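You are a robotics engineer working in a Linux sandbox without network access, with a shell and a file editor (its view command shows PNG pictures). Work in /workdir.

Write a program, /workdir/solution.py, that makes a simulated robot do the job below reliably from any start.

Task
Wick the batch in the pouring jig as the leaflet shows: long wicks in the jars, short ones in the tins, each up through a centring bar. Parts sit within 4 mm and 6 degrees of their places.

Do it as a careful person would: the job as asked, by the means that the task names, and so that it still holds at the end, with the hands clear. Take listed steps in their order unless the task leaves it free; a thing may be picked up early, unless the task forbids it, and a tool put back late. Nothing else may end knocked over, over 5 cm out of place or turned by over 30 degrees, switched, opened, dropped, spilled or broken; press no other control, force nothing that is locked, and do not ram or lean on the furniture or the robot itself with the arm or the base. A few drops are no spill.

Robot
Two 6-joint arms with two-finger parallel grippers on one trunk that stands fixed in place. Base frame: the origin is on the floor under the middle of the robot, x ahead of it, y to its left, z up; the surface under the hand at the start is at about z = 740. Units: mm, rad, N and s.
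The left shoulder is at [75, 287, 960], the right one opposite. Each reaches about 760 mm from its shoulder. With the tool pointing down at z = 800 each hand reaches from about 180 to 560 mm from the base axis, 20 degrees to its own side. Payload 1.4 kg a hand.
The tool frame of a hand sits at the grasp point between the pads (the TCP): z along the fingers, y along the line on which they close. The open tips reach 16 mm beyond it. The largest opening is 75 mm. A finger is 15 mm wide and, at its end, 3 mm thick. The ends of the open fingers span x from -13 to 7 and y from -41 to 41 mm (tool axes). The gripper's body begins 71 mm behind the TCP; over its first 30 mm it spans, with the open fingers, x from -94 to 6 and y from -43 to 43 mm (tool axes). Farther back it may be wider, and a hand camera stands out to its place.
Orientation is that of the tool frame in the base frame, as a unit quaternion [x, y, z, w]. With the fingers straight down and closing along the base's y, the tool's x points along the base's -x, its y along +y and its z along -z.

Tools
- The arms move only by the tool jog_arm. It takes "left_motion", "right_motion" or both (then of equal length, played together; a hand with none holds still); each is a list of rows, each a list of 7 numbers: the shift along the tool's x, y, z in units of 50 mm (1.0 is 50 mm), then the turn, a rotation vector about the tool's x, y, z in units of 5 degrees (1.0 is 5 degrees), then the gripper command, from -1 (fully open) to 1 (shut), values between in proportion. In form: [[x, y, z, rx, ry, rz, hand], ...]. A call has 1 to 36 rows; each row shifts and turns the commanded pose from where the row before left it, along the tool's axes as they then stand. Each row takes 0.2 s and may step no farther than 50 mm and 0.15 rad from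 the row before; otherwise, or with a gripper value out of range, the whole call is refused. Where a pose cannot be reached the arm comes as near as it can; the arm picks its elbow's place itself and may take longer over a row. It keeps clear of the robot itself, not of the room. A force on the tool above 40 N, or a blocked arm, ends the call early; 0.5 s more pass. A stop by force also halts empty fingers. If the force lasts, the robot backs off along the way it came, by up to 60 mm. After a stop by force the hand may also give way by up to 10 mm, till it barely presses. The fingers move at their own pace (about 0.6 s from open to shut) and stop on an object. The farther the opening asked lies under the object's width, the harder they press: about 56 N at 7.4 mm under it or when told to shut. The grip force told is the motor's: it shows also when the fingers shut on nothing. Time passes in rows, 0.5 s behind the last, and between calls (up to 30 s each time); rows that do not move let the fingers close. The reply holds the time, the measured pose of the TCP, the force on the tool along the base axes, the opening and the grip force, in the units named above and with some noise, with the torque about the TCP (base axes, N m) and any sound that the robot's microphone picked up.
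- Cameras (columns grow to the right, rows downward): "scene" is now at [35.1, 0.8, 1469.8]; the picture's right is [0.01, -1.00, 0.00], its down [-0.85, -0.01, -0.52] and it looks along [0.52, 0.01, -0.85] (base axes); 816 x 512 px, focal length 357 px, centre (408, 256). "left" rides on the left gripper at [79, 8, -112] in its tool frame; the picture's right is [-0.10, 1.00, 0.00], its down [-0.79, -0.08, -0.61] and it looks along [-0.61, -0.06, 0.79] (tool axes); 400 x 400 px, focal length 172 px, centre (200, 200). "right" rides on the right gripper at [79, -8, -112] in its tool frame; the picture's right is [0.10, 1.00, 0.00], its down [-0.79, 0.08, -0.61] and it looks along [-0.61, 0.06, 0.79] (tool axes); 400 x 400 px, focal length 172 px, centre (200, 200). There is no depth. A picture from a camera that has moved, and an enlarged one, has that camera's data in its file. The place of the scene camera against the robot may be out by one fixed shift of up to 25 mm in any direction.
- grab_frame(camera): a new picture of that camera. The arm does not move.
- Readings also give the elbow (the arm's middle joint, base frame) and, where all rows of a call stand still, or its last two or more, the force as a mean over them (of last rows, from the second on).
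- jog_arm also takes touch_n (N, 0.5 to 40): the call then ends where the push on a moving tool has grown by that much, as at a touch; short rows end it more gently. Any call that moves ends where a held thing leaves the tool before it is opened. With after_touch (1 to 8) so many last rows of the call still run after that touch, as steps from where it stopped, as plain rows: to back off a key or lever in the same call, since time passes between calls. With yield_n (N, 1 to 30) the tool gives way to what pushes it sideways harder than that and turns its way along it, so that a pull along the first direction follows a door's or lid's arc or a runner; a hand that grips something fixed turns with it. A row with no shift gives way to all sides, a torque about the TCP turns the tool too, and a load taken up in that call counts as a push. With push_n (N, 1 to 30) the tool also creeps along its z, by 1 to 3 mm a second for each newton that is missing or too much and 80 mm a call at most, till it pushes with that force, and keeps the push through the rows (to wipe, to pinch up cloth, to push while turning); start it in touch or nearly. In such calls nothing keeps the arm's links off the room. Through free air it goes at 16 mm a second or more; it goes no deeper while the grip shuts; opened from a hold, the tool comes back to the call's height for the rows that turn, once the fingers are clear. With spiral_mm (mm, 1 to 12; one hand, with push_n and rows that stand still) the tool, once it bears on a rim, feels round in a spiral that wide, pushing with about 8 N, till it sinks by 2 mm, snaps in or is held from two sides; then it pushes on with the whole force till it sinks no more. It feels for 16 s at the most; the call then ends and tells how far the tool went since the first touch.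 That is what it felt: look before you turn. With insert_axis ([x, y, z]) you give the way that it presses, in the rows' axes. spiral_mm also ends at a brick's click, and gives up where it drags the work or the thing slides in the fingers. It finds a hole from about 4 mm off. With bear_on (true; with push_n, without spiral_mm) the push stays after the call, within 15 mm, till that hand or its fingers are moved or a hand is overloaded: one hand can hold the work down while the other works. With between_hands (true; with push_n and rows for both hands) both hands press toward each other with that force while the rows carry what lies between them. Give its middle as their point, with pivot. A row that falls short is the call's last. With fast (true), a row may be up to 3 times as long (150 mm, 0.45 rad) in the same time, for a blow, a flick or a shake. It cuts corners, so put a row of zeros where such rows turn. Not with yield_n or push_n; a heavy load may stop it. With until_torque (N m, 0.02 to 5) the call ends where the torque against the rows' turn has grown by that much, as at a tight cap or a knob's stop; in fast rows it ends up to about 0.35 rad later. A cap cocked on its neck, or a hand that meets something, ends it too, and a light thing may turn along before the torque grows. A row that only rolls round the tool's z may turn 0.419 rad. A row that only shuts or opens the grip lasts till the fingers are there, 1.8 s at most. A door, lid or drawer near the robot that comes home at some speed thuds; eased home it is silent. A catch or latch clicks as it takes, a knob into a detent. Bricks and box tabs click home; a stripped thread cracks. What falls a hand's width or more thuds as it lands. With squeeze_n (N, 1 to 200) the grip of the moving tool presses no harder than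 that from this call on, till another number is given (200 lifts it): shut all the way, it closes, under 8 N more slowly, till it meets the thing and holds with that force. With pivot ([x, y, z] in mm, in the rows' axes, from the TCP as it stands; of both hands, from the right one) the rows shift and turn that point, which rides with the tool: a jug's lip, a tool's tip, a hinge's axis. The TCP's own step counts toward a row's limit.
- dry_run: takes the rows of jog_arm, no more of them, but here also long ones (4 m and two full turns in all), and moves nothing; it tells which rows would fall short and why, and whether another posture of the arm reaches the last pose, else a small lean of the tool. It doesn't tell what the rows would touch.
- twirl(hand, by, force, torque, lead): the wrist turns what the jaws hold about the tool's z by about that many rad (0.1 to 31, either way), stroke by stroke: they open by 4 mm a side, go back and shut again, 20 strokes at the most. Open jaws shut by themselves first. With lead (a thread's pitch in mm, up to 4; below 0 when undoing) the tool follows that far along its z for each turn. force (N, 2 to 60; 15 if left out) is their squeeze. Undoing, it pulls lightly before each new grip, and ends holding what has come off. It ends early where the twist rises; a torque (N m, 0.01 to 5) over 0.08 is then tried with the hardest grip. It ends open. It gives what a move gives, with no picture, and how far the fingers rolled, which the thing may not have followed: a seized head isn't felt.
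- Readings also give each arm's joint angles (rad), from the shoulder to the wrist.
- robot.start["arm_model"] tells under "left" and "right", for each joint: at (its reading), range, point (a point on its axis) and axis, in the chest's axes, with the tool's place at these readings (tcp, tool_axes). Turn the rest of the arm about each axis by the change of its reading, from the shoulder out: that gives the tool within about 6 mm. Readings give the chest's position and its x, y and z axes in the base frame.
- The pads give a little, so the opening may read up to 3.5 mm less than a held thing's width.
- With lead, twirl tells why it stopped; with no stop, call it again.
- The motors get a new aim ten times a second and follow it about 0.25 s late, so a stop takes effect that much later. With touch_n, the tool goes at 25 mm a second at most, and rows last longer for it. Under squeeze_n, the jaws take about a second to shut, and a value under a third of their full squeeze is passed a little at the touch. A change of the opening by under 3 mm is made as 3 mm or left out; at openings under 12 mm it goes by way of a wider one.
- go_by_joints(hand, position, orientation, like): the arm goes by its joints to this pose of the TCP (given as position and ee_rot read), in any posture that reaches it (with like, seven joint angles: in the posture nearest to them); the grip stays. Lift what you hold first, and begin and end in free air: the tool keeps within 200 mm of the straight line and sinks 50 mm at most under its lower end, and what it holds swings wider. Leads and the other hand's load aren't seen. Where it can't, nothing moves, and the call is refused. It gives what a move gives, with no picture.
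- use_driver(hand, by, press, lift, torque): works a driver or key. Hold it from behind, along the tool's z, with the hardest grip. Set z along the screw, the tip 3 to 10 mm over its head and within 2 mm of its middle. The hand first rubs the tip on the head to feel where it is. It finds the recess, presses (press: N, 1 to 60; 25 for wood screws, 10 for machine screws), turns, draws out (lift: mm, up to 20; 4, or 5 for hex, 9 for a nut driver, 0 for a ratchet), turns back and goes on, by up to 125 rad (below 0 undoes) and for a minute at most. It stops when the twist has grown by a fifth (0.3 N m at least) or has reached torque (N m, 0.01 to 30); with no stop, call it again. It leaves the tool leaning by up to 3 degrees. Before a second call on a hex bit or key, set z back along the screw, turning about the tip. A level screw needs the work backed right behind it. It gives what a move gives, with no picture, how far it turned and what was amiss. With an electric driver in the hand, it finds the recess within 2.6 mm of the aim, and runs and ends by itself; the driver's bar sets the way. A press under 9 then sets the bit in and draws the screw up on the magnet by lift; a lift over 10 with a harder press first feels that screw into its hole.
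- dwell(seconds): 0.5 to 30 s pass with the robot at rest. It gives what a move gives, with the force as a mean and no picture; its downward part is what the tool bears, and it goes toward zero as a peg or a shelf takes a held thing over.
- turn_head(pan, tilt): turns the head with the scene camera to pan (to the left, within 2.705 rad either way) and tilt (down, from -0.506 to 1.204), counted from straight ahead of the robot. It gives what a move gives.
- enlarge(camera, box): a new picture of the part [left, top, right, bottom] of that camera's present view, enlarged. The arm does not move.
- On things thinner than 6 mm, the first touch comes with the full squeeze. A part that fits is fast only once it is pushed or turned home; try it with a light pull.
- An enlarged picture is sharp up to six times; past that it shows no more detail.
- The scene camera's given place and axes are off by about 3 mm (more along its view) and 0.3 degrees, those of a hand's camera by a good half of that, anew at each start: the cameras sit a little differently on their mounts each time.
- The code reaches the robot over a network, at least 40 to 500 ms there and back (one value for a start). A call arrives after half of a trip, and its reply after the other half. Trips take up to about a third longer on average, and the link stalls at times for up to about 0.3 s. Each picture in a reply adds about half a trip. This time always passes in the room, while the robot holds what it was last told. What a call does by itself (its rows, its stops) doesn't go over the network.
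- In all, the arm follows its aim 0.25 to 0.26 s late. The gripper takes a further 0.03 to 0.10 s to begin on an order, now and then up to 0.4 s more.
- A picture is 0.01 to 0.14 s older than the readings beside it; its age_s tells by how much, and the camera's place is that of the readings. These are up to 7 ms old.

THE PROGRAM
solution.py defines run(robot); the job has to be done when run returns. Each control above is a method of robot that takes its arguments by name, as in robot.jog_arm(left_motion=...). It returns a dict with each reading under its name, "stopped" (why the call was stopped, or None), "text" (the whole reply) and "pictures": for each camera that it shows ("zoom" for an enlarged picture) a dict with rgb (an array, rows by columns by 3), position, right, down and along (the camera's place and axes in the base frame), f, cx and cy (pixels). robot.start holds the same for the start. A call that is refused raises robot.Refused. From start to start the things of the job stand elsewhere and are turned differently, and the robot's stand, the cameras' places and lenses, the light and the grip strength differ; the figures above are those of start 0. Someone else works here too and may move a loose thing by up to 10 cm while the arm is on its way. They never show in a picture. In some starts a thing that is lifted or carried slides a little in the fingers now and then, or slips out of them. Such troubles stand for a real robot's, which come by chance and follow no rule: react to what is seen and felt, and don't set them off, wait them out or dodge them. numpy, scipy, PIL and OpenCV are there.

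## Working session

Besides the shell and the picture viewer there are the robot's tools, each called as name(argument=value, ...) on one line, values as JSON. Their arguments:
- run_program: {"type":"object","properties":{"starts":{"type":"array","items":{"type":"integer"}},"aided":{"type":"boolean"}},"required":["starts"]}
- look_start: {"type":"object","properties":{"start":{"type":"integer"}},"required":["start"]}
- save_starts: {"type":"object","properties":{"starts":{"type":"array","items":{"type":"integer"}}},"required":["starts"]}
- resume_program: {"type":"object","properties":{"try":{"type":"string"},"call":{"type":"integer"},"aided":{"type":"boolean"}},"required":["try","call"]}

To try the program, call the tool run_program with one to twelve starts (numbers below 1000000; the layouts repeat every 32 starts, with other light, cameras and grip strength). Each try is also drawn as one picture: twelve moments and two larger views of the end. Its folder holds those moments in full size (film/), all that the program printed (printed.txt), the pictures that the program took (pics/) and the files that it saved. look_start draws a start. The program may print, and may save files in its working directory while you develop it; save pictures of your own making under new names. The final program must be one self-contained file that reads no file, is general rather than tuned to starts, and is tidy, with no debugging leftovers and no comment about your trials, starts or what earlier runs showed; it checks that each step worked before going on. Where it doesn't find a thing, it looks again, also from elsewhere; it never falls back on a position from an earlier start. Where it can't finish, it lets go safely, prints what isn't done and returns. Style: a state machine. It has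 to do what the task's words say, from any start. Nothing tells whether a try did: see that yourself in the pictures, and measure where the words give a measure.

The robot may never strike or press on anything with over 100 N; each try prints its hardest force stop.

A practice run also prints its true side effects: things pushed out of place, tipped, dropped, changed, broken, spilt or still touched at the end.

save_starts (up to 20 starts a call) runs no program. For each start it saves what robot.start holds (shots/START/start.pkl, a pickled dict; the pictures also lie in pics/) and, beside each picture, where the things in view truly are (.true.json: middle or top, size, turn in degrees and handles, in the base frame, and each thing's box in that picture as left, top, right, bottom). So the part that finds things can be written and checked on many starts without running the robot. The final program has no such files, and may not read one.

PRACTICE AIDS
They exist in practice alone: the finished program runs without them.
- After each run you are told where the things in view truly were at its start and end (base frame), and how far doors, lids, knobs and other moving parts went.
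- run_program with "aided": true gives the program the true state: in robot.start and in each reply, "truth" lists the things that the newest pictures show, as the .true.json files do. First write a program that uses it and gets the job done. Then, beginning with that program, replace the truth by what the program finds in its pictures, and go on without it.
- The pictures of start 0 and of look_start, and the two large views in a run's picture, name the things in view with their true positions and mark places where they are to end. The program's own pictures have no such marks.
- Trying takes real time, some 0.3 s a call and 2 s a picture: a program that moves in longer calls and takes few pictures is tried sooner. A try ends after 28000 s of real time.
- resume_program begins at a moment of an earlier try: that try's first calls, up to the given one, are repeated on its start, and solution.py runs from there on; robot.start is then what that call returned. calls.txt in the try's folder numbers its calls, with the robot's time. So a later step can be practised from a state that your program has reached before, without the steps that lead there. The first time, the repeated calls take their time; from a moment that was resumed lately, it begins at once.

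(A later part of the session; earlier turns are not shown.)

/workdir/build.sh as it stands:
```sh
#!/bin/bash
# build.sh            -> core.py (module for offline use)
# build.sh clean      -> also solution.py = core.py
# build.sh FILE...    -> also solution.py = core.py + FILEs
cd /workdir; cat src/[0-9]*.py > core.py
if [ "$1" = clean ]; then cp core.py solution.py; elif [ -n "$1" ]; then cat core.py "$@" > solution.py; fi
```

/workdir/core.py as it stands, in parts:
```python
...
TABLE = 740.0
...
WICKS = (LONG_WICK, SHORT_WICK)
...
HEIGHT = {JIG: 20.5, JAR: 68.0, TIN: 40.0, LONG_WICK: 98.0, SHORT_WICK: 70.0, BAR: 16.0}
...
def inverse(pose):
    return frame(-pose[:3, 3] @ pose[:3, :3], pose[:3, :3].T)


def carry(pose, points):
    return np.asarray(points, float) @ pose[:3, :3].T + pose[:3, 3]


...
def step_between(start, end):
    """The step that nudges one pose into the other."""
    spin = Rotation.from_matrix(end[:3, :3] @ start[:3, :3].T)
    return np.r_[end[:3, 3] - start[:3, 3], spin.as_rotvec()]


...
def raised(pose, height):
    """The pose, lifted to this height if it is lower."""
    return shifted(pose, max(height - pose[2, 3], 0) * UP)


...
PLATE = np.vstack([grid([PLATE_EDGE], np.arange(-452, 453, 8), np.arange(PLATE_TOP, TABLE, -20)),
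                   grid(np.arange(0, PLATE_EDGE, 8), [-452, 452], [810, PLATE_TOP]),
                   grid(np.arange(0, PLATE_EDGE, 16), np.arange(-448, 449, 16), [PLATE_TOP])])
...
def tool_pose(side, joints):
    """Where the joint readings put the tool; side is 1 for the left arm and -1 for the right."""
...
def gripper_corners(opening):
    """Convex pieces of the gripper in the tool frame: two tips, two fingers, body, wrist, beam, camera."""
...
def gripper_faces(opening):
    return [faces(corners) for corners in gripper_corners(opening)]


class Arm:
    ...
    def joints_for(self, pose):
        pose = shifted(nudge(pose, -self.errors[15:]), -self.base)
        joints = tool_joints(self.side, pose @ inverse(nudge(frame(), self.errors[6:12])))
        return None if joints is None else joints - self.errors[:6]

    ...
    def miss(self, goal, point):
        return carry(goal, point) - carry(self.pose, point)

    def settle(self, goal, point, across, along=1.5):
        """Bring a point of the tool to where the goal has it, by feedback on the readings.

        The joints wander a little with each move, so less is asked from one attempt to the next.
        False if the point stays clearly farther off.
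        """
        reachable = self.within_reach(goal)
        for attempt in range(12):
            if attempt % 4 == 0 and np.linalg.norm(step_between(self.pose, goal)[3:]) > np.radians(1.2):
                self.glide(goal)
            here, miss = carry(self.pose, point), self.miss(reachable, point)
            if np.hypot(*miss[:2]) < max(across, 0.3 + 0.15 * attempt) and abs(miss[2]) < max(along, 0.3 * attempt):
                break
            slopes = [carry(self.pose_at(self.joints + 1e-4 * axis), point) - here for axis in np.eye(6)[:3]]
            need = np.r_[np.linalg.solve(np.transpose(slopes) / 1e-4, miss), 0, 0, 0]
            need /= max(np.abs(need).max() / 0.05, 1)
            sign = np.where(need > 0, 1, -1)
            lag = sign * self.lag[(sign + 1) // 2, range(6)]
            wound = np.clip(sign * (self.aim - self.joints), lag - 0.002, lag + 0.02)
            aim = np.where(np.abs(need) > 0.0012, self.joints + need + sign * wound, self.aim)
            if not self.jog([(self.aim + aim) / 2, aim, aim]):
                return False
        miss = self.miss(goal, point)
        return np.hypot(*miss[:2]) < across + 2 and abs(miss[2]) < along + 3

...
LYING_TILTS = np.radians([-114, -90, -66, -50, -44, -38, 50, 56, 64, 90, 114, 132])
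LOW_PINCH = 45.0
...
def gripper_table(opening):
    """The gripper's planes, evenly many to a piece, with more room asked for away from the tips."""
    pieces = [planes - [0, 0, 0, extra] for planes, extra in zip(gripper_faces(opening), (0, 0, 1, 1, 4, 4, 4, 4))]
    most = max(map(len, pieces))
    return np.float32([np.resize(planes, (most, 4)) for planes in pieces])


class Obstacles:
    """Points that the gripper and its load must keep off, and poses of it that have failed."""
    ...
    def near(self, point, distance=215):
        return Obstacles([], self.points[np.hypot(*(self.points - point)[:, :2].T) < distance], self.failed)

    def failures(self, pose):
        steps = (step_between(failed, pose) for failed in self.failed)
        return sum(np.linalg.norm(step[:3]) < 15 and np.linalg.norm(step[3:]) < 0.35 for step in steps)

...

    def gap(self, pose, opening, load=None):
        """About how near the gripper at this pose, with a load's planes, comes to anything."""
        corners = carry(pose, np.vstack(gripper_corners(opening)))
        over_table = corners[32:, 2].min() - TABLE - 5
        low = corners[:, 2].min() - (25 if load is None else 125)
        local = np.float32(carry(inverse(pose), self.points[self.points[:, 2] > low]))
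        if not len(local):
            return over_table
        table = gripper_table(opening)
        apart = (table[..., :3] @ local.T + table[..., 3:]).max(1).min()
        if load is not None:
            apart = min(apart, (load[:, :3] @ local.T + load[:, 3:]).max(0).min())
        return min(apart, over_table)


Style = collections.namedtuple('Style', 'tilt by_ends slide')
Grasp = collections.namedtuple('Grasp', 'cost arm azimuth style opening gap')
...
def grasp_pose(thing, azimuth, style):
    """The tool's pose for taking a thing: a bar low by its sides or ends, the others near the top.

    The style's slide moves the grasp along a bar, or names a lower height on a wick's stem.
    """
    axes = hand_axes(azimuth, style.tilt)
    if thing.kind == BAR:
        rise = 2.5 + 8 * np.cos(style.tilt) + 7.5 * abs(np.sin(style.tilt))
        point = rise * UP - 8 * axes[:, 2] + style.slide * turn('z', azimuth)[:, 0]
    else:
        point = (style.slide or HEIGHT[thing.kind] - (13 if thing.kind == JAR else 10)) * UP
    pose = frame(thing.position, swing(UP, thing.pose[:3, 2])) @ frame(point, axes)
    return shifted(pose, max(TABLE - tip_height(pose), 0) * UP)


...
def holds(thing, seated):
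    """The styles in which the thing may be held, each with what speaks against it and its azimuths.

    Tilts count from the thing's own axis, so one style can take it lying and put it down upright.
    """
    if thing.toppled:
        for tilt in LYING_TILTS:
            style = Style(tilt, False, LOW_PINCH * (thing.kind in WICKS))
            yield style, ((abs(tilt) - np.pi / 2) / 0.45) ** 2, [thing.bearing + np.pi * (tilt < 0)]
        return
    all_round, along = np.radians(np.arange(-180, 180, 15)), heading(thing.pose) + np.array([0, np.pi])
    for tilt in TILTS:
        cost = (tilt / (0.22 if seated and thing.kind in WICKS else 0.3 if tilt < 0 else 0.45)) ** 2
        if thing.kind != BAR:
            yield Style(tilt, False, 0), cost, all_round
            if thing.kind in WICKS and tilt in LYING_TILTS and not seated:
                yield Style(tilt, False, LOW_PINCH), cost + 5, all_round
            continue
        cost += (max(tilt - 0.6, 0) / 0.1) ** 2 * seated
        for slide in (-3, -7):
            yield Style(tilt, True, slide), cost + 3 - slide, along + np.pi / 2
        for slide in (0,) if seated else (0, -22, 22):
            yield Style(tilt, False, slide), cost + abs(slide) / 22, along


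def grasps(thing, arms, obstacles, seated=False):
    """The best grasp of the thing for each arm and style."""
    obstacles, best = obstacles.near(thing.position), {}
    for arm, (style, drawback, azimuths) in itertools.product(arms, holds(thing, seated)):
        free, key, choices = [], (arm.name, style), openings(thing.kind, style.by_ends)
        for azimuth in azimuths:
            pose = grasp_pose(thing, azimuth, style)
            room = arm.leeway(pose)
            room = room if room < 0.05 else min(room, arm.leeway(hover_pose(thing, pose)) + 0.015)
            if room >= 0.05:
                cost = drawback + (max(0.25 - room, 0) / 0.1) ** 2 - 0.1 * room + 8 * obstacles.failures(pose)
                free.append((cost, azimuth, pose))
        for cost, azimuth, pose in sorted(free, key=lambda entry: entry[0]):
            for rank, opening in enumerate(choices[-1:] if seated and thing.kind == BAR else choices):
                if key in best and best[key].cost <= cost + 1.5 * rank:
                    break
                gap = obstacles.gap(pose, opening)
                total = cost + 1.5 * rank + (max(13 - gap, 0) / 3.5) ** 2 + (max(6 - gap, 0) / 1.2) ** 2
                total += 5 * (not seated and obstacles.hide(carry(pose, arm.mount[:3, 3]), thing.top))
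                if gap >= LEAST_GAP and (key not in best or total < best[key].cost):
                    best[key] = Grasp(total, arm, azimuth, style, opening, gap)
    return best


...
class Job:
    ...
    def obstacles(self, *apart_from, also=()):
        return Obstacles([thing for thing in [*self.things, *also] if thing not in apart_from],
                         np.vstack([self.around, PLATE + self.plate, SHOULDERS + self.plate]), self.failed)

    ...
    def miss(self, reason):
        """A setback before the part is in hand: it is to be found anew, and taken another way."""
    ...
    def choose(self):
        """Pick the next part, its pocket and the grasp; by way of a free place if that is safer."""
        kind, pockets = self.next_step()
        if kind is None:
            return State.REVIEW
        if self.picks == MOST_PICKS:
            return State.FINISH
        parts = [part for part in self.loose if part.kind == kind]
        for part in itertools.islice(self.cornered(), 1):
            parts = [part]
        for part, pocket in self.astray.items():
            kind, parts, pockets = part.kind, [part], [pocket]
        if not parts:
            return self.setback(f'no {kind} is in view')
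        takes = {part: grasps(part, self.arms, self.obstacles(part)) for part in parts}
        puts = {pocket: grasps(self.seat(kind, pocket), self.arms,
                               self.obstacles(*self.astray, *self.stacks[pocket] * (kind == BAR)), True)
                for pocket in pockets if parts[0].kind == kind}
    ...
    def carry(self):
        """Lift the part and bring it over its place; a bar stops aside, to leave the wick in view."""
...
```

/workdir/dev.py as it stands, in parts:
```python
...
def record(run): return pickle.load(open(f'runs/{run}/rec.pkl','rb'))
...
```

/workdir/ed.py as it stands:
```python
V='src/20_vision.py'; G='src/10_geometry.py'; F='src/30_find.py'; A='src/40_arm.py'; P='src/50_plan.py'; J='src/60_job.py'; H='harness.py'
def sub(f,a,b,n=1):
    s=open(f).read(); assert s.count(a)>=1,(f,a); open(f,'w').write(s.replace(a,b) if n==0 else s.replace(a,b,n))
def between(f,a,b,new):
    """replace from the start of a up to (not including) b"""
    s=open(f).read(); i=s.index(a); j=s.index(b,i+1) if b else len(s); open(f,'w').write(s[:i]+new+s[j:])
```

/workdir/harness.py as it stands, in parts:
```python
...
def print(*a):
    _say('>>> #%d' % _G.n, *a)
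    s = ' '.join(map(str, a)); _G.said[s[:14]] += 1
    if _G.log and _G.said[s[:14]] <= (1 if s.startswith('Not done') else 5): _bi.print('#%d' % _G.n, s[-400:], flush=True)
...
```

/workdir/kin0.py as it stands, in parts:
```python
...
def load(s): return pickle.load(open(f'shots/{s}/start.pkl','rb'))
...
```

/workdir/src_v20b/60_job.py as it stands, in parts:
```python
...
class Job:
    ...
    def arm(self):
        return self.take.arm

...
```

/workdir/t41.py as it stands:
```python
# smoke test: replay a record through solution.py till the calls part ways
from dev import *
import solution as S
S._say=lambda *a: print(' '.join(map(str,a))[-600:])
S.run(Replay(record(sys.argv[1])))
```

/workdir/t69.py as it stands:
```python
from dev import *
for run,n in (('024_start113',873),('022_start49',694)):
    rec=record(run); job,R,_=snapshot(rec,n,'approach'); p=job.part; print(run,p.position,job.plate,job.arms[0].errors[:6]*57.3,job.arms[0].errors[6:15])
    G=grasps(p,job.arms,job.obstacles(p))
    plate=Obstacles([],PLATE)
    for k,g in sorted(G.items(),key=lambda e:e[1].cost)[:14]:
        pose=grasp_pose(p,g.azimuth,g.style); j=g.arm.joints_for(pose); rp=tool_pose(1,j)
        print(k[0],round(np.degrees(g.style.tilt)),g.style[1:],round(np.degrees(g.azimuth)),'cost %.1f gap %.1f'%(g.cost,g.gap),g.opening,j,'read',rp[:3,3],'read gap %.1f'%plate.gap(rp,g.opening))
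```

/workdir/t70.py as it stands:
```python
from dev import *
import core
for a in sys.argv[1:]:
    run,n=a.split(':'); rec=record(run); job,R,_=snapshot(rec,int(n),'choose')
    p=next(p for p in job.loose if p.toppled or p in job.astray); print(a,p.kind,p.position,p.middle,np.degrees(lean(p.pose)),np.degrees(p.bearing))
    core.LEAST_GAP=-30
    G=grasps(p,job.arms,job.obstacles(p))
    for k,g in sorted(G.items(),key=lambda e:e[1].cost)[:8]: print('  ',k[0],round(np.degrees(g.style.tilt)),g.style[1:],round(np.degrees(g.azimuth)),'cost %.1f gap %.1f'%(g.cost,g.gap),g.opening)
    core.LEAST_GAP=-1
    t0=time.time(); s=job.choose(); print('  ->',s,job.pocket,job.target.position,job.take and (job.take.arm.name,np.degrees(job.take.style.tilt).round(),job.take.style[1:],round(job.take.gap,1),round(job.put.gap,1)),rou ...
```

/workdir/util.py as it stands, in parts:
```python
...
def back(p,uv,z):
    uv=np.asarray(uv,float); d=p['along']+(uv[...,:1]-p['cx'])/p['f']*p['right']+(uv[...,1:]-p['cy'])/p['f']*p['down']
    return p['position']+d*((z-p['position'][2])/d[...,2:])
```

View /workdir/v/m.png

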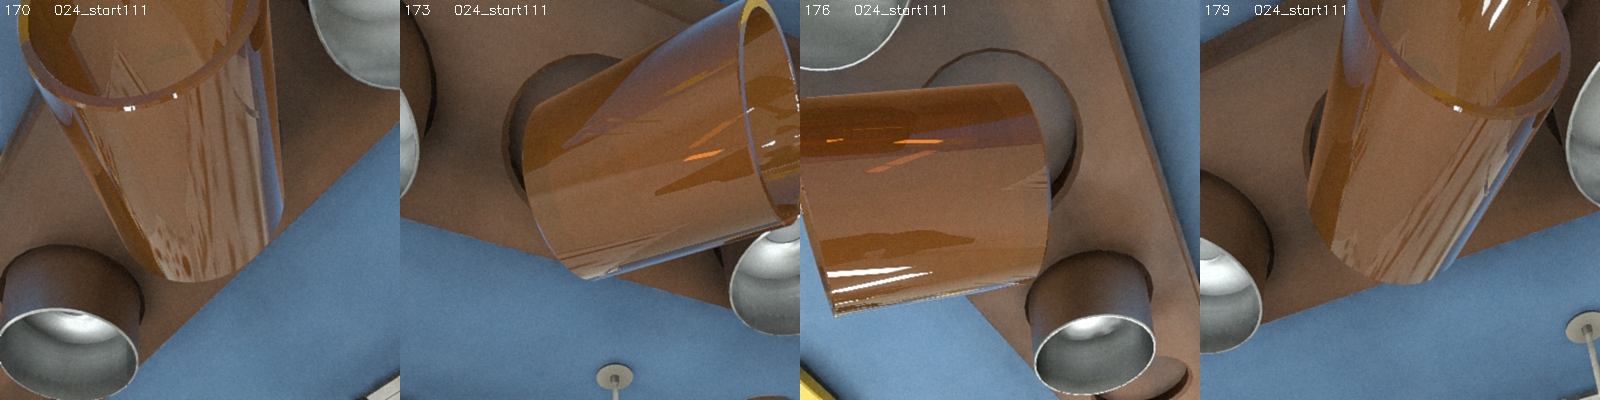

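```bash
cd /workdir && export OMP_NUM_THREADS=1; cat > e74.py <<'E'
from ed import *
sub(A,"""        False if the point stays clearly farther off.
""","""        False if the point stays clearly farther off, or is so far off that something must hold the hand back.
""")
sub(A,"""            if attempt % 4 == 0 and np.linalg.norm(step_between(self.pose, goal)[3:])""","""            if np.linalg.norm(self.miss(reachable, point)) > (18 if attempt else 30):
                return False
            if attempt % 4 == 0 and np.linalg.norm(step_between(self.pose, goal)[3:])""")
between(P,"    def gap(self, pose, opening, load=None):","Style = collections",'''    def distance(self, pose, opening, load=None):
        """About how near the gripper at this pose, with a load's planes, comes to the points."""
        low = carry(pose, np.vstack(gripper_corners(opening)))[:, 2].min() - (25 if load is None else 125)
        local = np.float32(carry(inverse(pose), self.points[self.points[:, 2] > low]))
        if not len(local):
            return np.inf
        table = gripper_table(opening)
        apart = (table[..., :3] @ local.T + table[..., 3:]).max(1).min()
        return apart if load is None else min(apart, (load[:, :3] @ local.T + load[:, 3:]).max(0).min())

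    def gap(self, pose, opening, load=None):
        """The same, or how near the gripper's body comes to the table if that is less."""
        over_table = carry(pose, np.vstack(gripper_corners(opening)[2:]))[:, 2].min() - TABLE - 5
        return min(self.distance(pose, opening, load), over_table)


''')
sub(P,"""    obstacles, best = obstacles.near(thing.position), {}
""","""    obstacles, plate, best = obstacles.near(thing.position), Obstacles([], PLATE).near(thing.position, 150), {}
""")
sub(P,"""                total = cost + 1.5 * rank + (max(13 - gap, 0) / 3.5) ** 2 + (max(6 - gap, 0) / 1.2) ** 2
""","""                total = cost + 1.5 * rank + (max(13 - gap, 0) / 3.5) ** 2 + (max(6 - gap, 0) / 1.2) ** 2
                if len(plate.points):
                    as_read = tool_pose(arm.side, arm.joints_for(pose))
                    total += (max(7 - plate.distance(as_read, opening), 0) / 2) ** 2
""")
sub(P,'"""The best grasp of the thing for each arm and style."""','''"""The best grasp of the thing for each arm and style.

    The robot keeps off its own plate by its readings, so there has to be room by those too.
    """''')
sub(P,"""        for tilt in LYING_TILTS:
            style = Style(tilt, False, LOW_PINCH * (thing.kind in WICKS))
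            yield style, ((abs(tilt) - np.pi / 2) / 0.45) ** 2, [thing.bearing + np.pi * (tilt < 0)]
""","""        slides = (LOW_PINCH,) if thing.kind in WICKS else (0, HEIGHT[thing.kind] / 2, 14)
        for tilt, slide in itertools.product(LYING_TILTS, slides):
            cost = ((abs(tilt) - np.pi / 2) / 0.45) ** 2
            yield Style(tilt, False, slide), cost, [thing.bearing + np.pi * (tilt < 0)]
""")
sub(P,"or names a lower height on a wick's stem.","or names a lower height on one of the others.")
sub(P,"8 * obstacles.failures(pose)","15 * obstacles.failures(pose)")
E
python3 -c "
from core import *
print([len(c) for c in gripper_corners(40)])"; python3 e74.py; ./build.sh; python3 t70.py 024_start111:179 024_start119:243 024_start109:200; python3 t69.py | cut -c1-150;  grep -B9 -A4 "#507 Trying" runs/024_start108/log.txt | cut -c1-190
```

```text
[8, 8, 12, 12, 8, 8, 8, 8]
024_start111:179 jar [488.52   5.43 778.04] [463.38  26.13 787.82] 73.27777237163423 140.53040287144947
   left -50 (False, 14) 321 cost 16.0 gap 3.1 74
   left -44 (False, 14) 321 cost 16.3 gap 3.5 65
   left -38 (False, 14) 321 cost 19.6 gap 3.0 65
   left -66 (False, 34.0) 321 cost 32.0 gap 1.0 65
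   left -50 (False, 34.0) 321 cost 35.4 gap 0.7 65
   left -44 (False, 34.0) 321 cost 36.9 gap 0.6 65
   left -38 (False, 34.0) 321 cost 39.5 gap 0.5 65
   left -38 (False, 0) 321 cost 63.6 gap -1.8 74
  -> State.APPROACH None [536.36 261.35 767.  ] ('left', np.float64(-50.0), (False, 14), np.float32(3.1), np.float32(26.5)) 6.7
024_start119:243 jar [642.38 138.5  767.  ] [676.16 142.33 767.  ] 90.0 6.478417818843649
   left 132 (False, 34.0) 6 cost 220.0 gap -9.8 74
   left 132 (False, 14) 6 cost 275.4 gap -11.7 74
Setback: no hand can take the jar
  -> State.SURVEY 4 [492.96 -38.9  752.5 ] None 2.1
024_start109:200 jar [532.62 -59.42 767.  ] [524.11 -26.5  767.  ] 90.0 104.49849747780122
   right -114 (False, 14) 284 cost 11.3 gap 4.1 65
   right -90 (False, 14) 284 cost 11.3 gap 4.4 65
   right 132 (False, 14) 104 cost 14.3 gap 3.8 65
   right 114 (False, 14) 104 cost 15.8 gap 3.4 65
   left -50 (False, 14) 284 cost 35.0 gap 0.6 74
   left -44 (False, 14) 284 cost 41.3 gap 0.2 65
   right -90 (False, 34.0) 284 cost 42.6 gap 0.1 65
   right -114 (False, 34.0) 284 cost 45.2 gap -0.4 65
  -> State.APPROACH None [311.5  198.67 767.  ] ('right', np.float64(132.0), (False, 14), np.float32(3.8), np.float32(19.4)) 7.8
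024_start113 [186.08 353.92 740.  ] [-1.  0.  0.] [-0.11 -0.12  0.74  2.32  0.14  1.61] [ 0.48 -0.95 -1.39 -0.   -0.   -0.02 11.48 10.04 -2.7 ]
left -32 (False, 22) 60 cost 31.7 gap 2.8 40 [-0.74  0.67  2.23  0.73  1.41  0.2 ] read [194.61 375.99 754.43] read gap 0.2
left -32 (True, -3) 330 cost 56.5 gap 0.3 75 [ 0.09  0.6   2.4   0.61  1.8  -0.43] read [188.31 344.36 754.54] read gap 0.3
left -24 (True, -3) 330 cost 62.2 gap 0.3 75 [ 0.05  0.46  2.51  0.5   1.76 -0.49] read [188.74 345.17 756.17] read gap -0.3
left -32 (True, -7) 330 cost 65.3 gap 0.3 75 [ 0.08  0.6   2.41  0.6   1.8  -0.44] read [184.88 346.48 754.54] read gap -1.0
022_start49 [185.62 331.33 740.  ] [-1.  0.  0.] [-0.01 -0.01  0.45  2.54  0.29  1.47] [  0.22  -0.75  -1.18   0.    -0.01  -0.02  10.08 -12.52  -3.04
left -32 (False, 22) 60 cost 45.1 gap 1.5 40 [-0.74  0.67  2.23  0.73  1.41  0.21] read [194.84 375.01 755.13] read gap -0.9
left -32 (True, -3) 330 cost 68.2 gap -0.7 75 [ 0.08  0.6   2.39  0.62  1.79 -0.43] read [187.43 344.02 755.01] read gap -0.0
left -32 (True, -7) 330 cost 74.4 gap -0.7 75 [ 0.08  0.6   2.41  0.61  1.8  -0.43] read [183.99 346.11 755.01] read gap -0.6
left -24 (True, -3) 330 cost 75.0 gap -0.7 75 [ 0.05  0.47  2.51  0.5   1.76 -0.49] read [187.86 344.79 756.56] read gap -0.9
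  #486 load True s=1.0 loc [-1.1  0.6 -0.6  0.1  0.2  0.1] | hold [-18.   -0.1  84.4] axis [ 12.3   0.  -56. ] open 1.5 true-est [-0.6 -0.2 -1.3] tilt 0/0.3
  #486 settle True n=0 from [0.4 1.  1.3] to [ 0.4  1.   1.3 -0.2  0.2  0.3]
  #487 glide [ 0.5  1.2 -0.4  0.  -0.1 -0.1] F [ 3.7  3.5 -0.1]
  #489 load True s=0.87 loc [-0.9  0.2 -0.8 -0.2 -0.   0.1] | hold [-18.   -0.1  84.4] axis [ 12.3   0.  -56. ] open 1.5 true-est [ 0.5  0.8 -0.8] tilt 0/0.1
  #496 settle True n=7 from [1.1 1.6 2.7] to [-1.   0.8  0.1  0.1  0.3 -0.3]
  #497 glide [ 0.8  2.1  3.9  0.4 -0.1  0.2] F [ 1.3 -0.5  3.6]
  #501 check False s=0.3 loc [ 1.3 -0.9  0.3 -0.2 -0.2 -0.3] | off [0. 0. 0. 0. 0. 0.] top [0. 0. 0.] true-est [-2.  -1.   1.3] tilt 5/0.0
  #504 check True s=0.77 loc [ 0.7 -1.5 -1.1 -0.1  0.3 -0. ] | off [ 1.3 -0.1  1.   2.  -4.8 -0. ] top [-6.8 -3.5  0.6] true-est [0.8 0.8 0.5] tilt 5/5.2
  #507 check True s=1.0 loc [-1.4  0.2  0.1  0.1 -0.1  0.1] | off [ 1.4 -0.5  1.2  1.2 -4.5  0. ] top [-6.3 -2.6  0.8] true-est [0.5 0.5 0.3] tilt 5/4.7
>>> #507 Trying again: the long wick sits badly
#507 t=899 CHOOSE long wick at [438.8  85.5] -> 0 left tilt 0 az 15/60 open 30 gap 8/9
  #512 part True s=0.96 loc [ 1.9  1.5  0.4 -0.2 -0.2  0.1] |  true-est [-0.5  0.4  0.6] tilt 5/5.0
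  #515 part True s=0.96 loc [-0.   0.2 -0.1 -0.   0.1 -0. ] |  true-est [-0.6  0.4  0.5] tilt 5/5.0
  #516 settle True n=0 from [-1.1 -0.8 -0.7] to [-1.1 -0.8 -0.7  0.1  0.1  0.3]
```

```bash
cd /workdir && export OMP_NUM_THREADS=1; cat > t71.py <<'E'
from dev import *
g=tool_pose(1,np.array([-0.74,0.67,2.23,0.73,1.41,0.2]))
for z in (755,790,817,840,865):
  for op in (40,29):
    p=raised(g,z); local=carry(inverse(p),PLATE); T=gripper_table(op)
    d=(T[...,:3]@local.T+T[...,3:]).max(1); print(z,op,d.min(1).round(1),PLATE[d.min(0).argmin()])
E
python3 t71.py
```

```text
755 40 [30.9  4.6 33.4  2.4  0.9  9.9 23.9 30. ] [164.5 428.  830. ]
755 29 [25.8  8.6 28.8  6.1  0.9  9.9 23.9 30. ] [164.5 428.  830. ]
790 40 [27.3  5.3 33.2  1.6 -0.3 23.4 42.7 59.3] [164.5 428.  850. ]
790 29 [24.3  9.3 30.   5.8 -0.3 23.4 42.7 59.3] [164.5 428.  850. ]
817 40 [30.4  4.9 33.5  3.1 12.9 46.9 59.2 82. ] [164.5 404.  850. ]
817 29 [25.5  7.6 28.   7.2 12.9 46.9 59.2 82. ] [164.5 404.  850. ]
840 40 [ 29.1   5.4  32.1   7.5  33.   67.   79.5 101.1] [164.5 380.  830. ]
840 29 [ 25.7   7.   28.1  11.   33.   67.   79.5 101.1] [164.5 372.  830. ]
865 40 [ 27.    6.2  39.7  22.9  54.8  88.8 101.7 122.4] [164.5 380.  850. ]
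865 29 [ 25.9   7.8  38.   25.9  54.8  88.8 101.7 122.4] [164.5 372.  850. ]
```

```bash
cd /workdir && export OMP_NUM_THREADS=1; cat > t72.py <<'E'
from dev import *
A=pickle.load(open('t68.pkl','rb'))
for run,n0 in (('021_start74',373),('021_start74',453),('021_start92',451),('022_start37',422),('024_start112',534),('023_start103',95),('023_start106',78),('022_start63',287)):
    rec=record(run); print(run,n0,[s[1] for s in rec[2] if s[0]<n0][-2:])
    D={a[3]:a for a in A if a[2]==run}
    for n in range(n0-1,n0+8):
        nm,kw,r=rec[1][n-1]
        if nm=='go_by_joints': print('   ',n,'go_by_joints',kw['hand'])
        if n in D:
            h='left' if 'left_motion' in kw else 'right'; print('   ',n,h,len(kw[h+'_motion']),D[n][5],D[n][6],np.delete(r[h+'_joint angles'],2))
E
python3 t72.py
```

```text
021_start74 373 ['carry', 'watch_load']
    373 right 36 [405.9 144.9 948.2] [ 0.01  0.02 -0.02  0.16 -0.01  0.01] [0.78 1.05 0.45 1.36 1.38 1.75]
    374 right 2 [405.2 154.3 943.2] [ 0.    0.    0.01  0.15 -0.01  0.01] [0.79 1.07 0.45 1.36 1.37 1.87]
    377 right 6 [394.7 147.8 928. ] [ 0.   -0.03  0.02  0.08 -0.   -0.  ] [0.79 1.07 0.49 1.38 1.36 1.86]
    380 right 5 [392.1 145.  929.4] [ 0.   -0.02  0.04  0.06  0.    0.  ] [0.79 1.05 0.52 1.38 1.36 1.87]
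021_start74 453 ['carry', 'watch_load']
    453 right 36 [385.5  88.1 896.5] [ 0.01 -0.    0.01  0.09  0.    0.01] [0.81 1.07 0.53 1.39 1.56 0.84]
    456 right 8 [376.1  53.  851.6] [-0.   -0.01  0.   -0.    0.   -0.01] [0.77 0.97 0.91 1.21 1.56 0.8 ]
    459 right 3 [381.5  52.7 852.1] [-0.    0.02 -0.02  0.01  0.   -0.01] [0.76 0.97 0.9  1.2  1.56 0.79]
    460 right 3 [375.1  49.4 842.4] [ 0.    0.01 -0.01  0.01  0.   -0.01] [0.77 0.98 0.92 1.2  1.56 0.79]
021_start92 451 ['carry', 'watch_load']
    451 right 36 [390.5  27.4 891.3] [ 0.01  0.    0.01  0.07 -0.01  0.01] [0.69 1.04 0.62 1.46 1.46 0.57]
    452 right 2 [397.6  47.  890.1] [ 0.01  0.01 -0.    0.09 -0.01  0.01] [0.71 1.09 0.54 1.44 1.45 0.61]
    455 right 8 [380.2  11.3 843.8] [-0.    0.   -0.02  0.01 -0.   -0.01] [0.67 1.1  0.74 1.42 1.44 0.57]
    458 right 3 [384.    9.4 849.7] [-0.   -0.02 -0.02  0.01 -0.   -0.  ] [0.66 1.09 0.73 1.42 1.45 0.56]
022_start37 422 ['carry', 'watch_load']
    421 left 36 [412.1   2.6 899.9] [-0.    0.02 -0.02  0.01  0.    0.01] [0.67 0.99 0.68 1.43 1.57 0.3 ]
    422 left 7 [449.9  -2.8 899.2] [-0.    0.    0.01  0.07  0.    0.01] [0.6  1.09 0.49 1.45 1.57 0.68]
    425 left 12 [438.8  34.6 852.5] [-0.   -0.02  0.   -0.   -0.   -0.  ] [0.55 0.95 0.94 1.21 1.56 0.62]
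    428 left 3 [438.9  35.6 848.5] [-0.    0.02  0.   -0.   -0.   -0.  ] [0.55 0.96 0.94 1.21 1.56 0.62]
    429 left 7 [439.9  36.2 838.1] [-0.   -0.02  0.01 -0.    0.01  0.01] [0.55 0.95 1.   1.14 1.57 0.62]
024_start112 534 ['carry', 'watch_load']
    533 left 36 [391.9 -31.8 891. ] [ 0.    0.02 -0.02  0.04  0.01 -0.  ] [0.67 1.08 0.57 1.5  1.41 0.65]
    534 left 2 [404.5 -46.3 886.7] [ 0.01  0.01 -0.01  0.06  0.   -0.  ] [0.68 1.14 0.46 1.48 1.41 0.64]
    537 left 11 [384.2  -5.7 849.7] [-0.    0.    0.01  0.01  0.   -0.  ] [0.64 1.14 0.64 1.5  1.42 0.6 ]
    540 left 3 [383.1  -2.6 846. ] [-0.01  0.01  0.    0.01  0.   -0.  ] [0.64 1.15 0.65 1.5  1.42 0.59]
    541 left 3 [387.6  -5.  846.9] [-0.   -0.    0.01  0.02  0.   -0.  ] [0.64 1.16 0.63 1.5  1.42 0.59]
023_start103 95 ['choose', 'approach']
    94 right 27 [ 177.1 -526.8 1034. ] [-0.01  0.   -0.    0.01 -0.   -0.01] [-1.09 -0.01  1.61  1.4   1.58  0.01]
    95 left 21 [590.4 105.9 913.8] [ 0.    0.02 -0.01  0.16 -0.    0.  ] [0.27 1.1  0.45 1.37 1.55 1.84]
    96 go_by_joints left
    99 left 9 [559.4 121.7 812.6] [-0.   -0.01  0.02 -0.01  0.01 -0.  ] [0.26 1.13 0.75 1.23 1.55 1.82]
    102 left 3 [556.1 124.2 807.9] [-0.01 -0.02  0.01 -0.01  0.    0.01] [0.26 1.09 0.87 1.15 1.55 1.83]
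023_start106 78 ['choose', 'approach']
    77 right 36 [ 553.2 -254.4  938.3] [ 0.   -0.    0.02 -0.01  0.01 -0.01] [ 0.22  0.83  0.86  1.32  1.7  -1.42]
    78 right 13 [559.8  21.  919.4] [ 0.   -0.01  0.07  0.13  0.01 -0.01] [ 0.69  1.16  0.37  1.3   1.74 -1.93]
    79 go_by_joints right
    82 right 7 [540.   -3.8 816.7] [-0.   -0.01  0.01 -0.    0.01 -0.  ] [ 0.68  1.17  0.73  1.11  1.77 -1.93]
    85 right 3 [536.2  -9.2 808.9] [-0.   -0.03  0.02 -0.02  0.01 -0.  ] [ 0.68  1.14  0.81  1.07  1.77 -1.93]
022_start63 287 ['choose', 'approach']
    286 left 12 [ 178.1  528.3 1034.7] [-0.01 -0.01  0.    0.01 -0.01  0.  ] [-1.09 -0.01  1.6   1.4   1.57  0.01]
    287 right 26 [483.4  44.  899.8] [-0.01  0.05 -0.09  0.03 -0.    0.  ] [0.69 0.9  0.87 0.92 1.66 0.21]
    288 go_by_joints right
    291 right 6 [492.2  40.1 853.1] [-0.    0.01 -0.    0.   -0.   -0.01] [0.67 0.93 1.   0.75 1.65 0.21]
    294 right 4 [493.3  37.9 842.9] [-0.    0.01 -0.   -0.    0.01 -0.  ] [0.67 0.93 1.04 0.71 1.65 0.2 ]
```

```bash
cd /workdir && export OMP_NUM_THREADS=1; cat > e75.py <<'E'
from ed import *
between(P,"    def distance(self, pose, opening, load=None):","Style = collections",'''    def distances(self, pose, opening, load=None):
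        """About how near each piece of the gripper at this pose, and a load with these planes, come to the points."""
        low = carry(pose, np.vstack(gripper_corners(opening)))[:, 2].min() - (25 if load is None else 125)
        local = np.float32(carry(inverse(pose), self.points[self.points[:, 2] > low]))
        pieces = [*gripper_table(opening)] + ([] if load is None else [load])
        return np.array([(planes[:, :3] @ local.T + planes[:, 3:]).max(0).min(initial=np.inf) for planes in pieces])

    def gap(self, pose, opening, load=None):
        """The least of those distances, or how near the gripper's body comes to the table if that is less."""
        over_table = carry(pose, np.vstack(gripper_corners(opening)[2:]))[:, 2].min() - TABLE - 5
        return min(self.distances(pose, opening, load).min(), over_table)


''')
sub(P,"total += (max(7 - plate.distance(as_read, opening), 0) / 2) ** 2","total += np.sum((np.maximum(7 - plate.distances(as_read, opening), 0) / 2) ** 2)")
sub(P,'''    """The gripper's planes, evenly many to a piece, with more room asked for away from the tips."""
    pieces = [planes - [0, 0, 0, extra] for planes, extra in zip(gripper_faces(opening), (0, 0, 1, 1, 4, 4, 4, 4))]
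    most = max(map(len, pieces))
    return np.float32([np.resize(planes, (most, 4)) for planes in pieces])
''','''    """The planes of the gripper's pieces, with more room asked for away from the tips."""
    extras = (0, 0, 1, 1, 4, 4, 4, 4)
    return [np.float32(planes - [0, 0, 0, extra]) for planes, extra in zip(gripper_faces(opening), extras)]
''')
sub(P,"pieces = [*gripper_table(opening)] + (","pieces = gripper_table(opening) + (")
sub(P,"gripper_table","padded_gripper",0)
sub(J,"""        parts = [part for part in self.loose if part.kind == kind]
""","""        parts = [part for part in self.loose if part.kind == kind]
        parts = [part for part in parts if part.toppled] or parts
""")
E
python3 e75.py; ./build.sh; time python3 t69.py | cut -c1-150; cat plansim.py | head -50
```

```text
024_start113 [186.08 353.92 740.  ] [-1.  0.  0.] [-0.11 -0.12  0.74  2.32  0.14  1.61] [ 0.48 -0.95 -1.39 -0.   -0.   -0.02 11.48 10.04 -2.7 ]
left -32 (False, 22) 60 cost 34.0 gap 2.8 29 [-0.74  0.67  2.23  0.73  1.41  0.2 ] read [194.61 375.99 754.43] read gap 0.2
left -32 (True, -3) 330 cost 65.7 gap 0.3 75 [ 0.09  0.6   2.4   0.61  1.8  -0.43] read [188.31 344.36 754.54] read gap 0.3
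left -32 (True, -7) 330 cost 78.9 gap 0.3 75 [ 0.08  0.6   2.41  0.6   1.8  -0.44] read [184.88 346.48 754.54] read gap -1.0
left -24 (True, -3) 330 cost 87.4 gap 0.3 75 [ 0.05  0.46  2.51  0.5   1.76 -0.49] read [188.74 345.17 756.17] read gap -0.3
022_start49 [185.62 331.33 740.  ] [-1.  0.  0.] [-0.01 -0.01  0.45  2.54  0.29  1.47] [  0.22  -0.75  -1.18   0.    -0.01  -0.02  10.08 -12.52  -3.04
left -32 (False, 22) 60 cost 46.9 gap 1.5 29 [-0.74  0.67  2.23  0.73  1.41  0.21] read [194.84 375.01 755.13] read gap -0.9
left -32 (True, -3) 330 cost 76.6 gap -0.7 75 [ 0.08  0.6   2.39  0.62  1.79 -0.43] read [187.43 344.02 755.01] read gap -0.0
left -32 (True, -7) 330 cost 89.1 gap -0.7 75 [ 0.08  0.6   2.41  0.61  1.8  -0.43] read [183.99 346.11 755.01] read gap -0.6
left -24 (True, -3) 330 cost 103.8 gap -0.7 75 [ 0.05  0.47  2.51  0.5   1.76 -0.49] read [187.86 344.79 756.56] read gap -0.9
from dev import *
import core
L=pickle.load(open('layouts.pkl','rb'))
class Fake:
    Refused=Refused
    def __init__(s,st): s.start=st
def make(s):
    job=Job(Fake(pickle.load(open('shots/0/start.pkl','rb'))))
    jp,parts,job.around,job.cloth=L[s]; job.jig=Thing(JIG,jp); job.loose=[Thing(k,p) for k,p in parts]; job.calibrated=True
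    return job
def sim(s):
    job=make(s); out=[]; t0=time.process_time(); core.print=lambda *a: out.append('!!'+' '.join(map(str,a))); gaps=[]; slow=0
    while True:
        t1=time.process_time(); r=job.choose(); slow=max(slow,time.process_time()-t1)
        if r is not State.APPROACH: break
        t,p,part=job.take,job.put,job.part; g=min(t.gap,p.gap); gaps.append(g)
        note='%s%s'%({JAR:'J',TIN:'T',LONG_WICK:'L',SHORT_WICK:'S',BAR:'B'}[part.kind],'>' if job.pocket is None else job.pocket)
        note+='%s%s%s'%('t%.0f'%np.degrees(t.style.tilt) if abs(t.style.tilt)>0.2 else '','E'*t.style.by_ends+'s'*(t.style.slide!=0),'g%.0f/%.0f'%(t.gap,p.gap) if g<7 else '')
        out.append(note); part.pose=job.target.pose
        if job.pocket is not None: job.loose.remove(part); job.stack.append(part)
    return '%2d %s | %.0fs max %.0f'%(s,' '.join(out),time.process_time()-t0,slow)
if __name__=='__main__':
    import multiprocessing as mp
    S=list(map(int,sys.argv[1:])) or range(32)
    for r in mp.Pool(2).imap(sim,S): print(r,flush=True)
real	0m0.912s
user	0m0.744s
sys	0m0.163s
```

```bash
cd /workdir && export OMP_NUM_THREADS=1 OPENBLAS_NUM_THREADS=1; time python3 plansim.py 17 9 26 2>&1 | cut -c1-200; ./build.sh harness.py inject.py; rm -rf src_v25; cp -r src src_v25; python3 t41.py 024_start112 2>&1 | tail -3 | cut -c1-200
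```

```text
17 T3t32g12/6 T1t-12g12/6 J0 J2 J4t24 S1 S3 L>t44 L0 L>t44 L2 L>t72 L4t-12 B1 B3 B0t-12 B>t-32sg4/9 B2 B>t32s B4t32 | 54s max 10
 9 B> T3g15/6 T1g14/6 J4 J0 J2t16 S1 S3t32 L4 L2 L0t-12 B1 B3 B4t-12 B2 B0t32 | 45s max 14
26 T3g14/6 T1g15/6 J0 J2 J4t32 S1 S3t-12 L4 L2 L> L0 B1 B3t24 B0t-12 B2g5/38 B4t-12g5/53 | 43s max 14
AssertionError: (345, 'grab_frame', 'jog_arm')

>>> #346 END t=493 real 53 cpu 55
real	1m29.251s
user	2m22.844s
sys	0m0.136s
```

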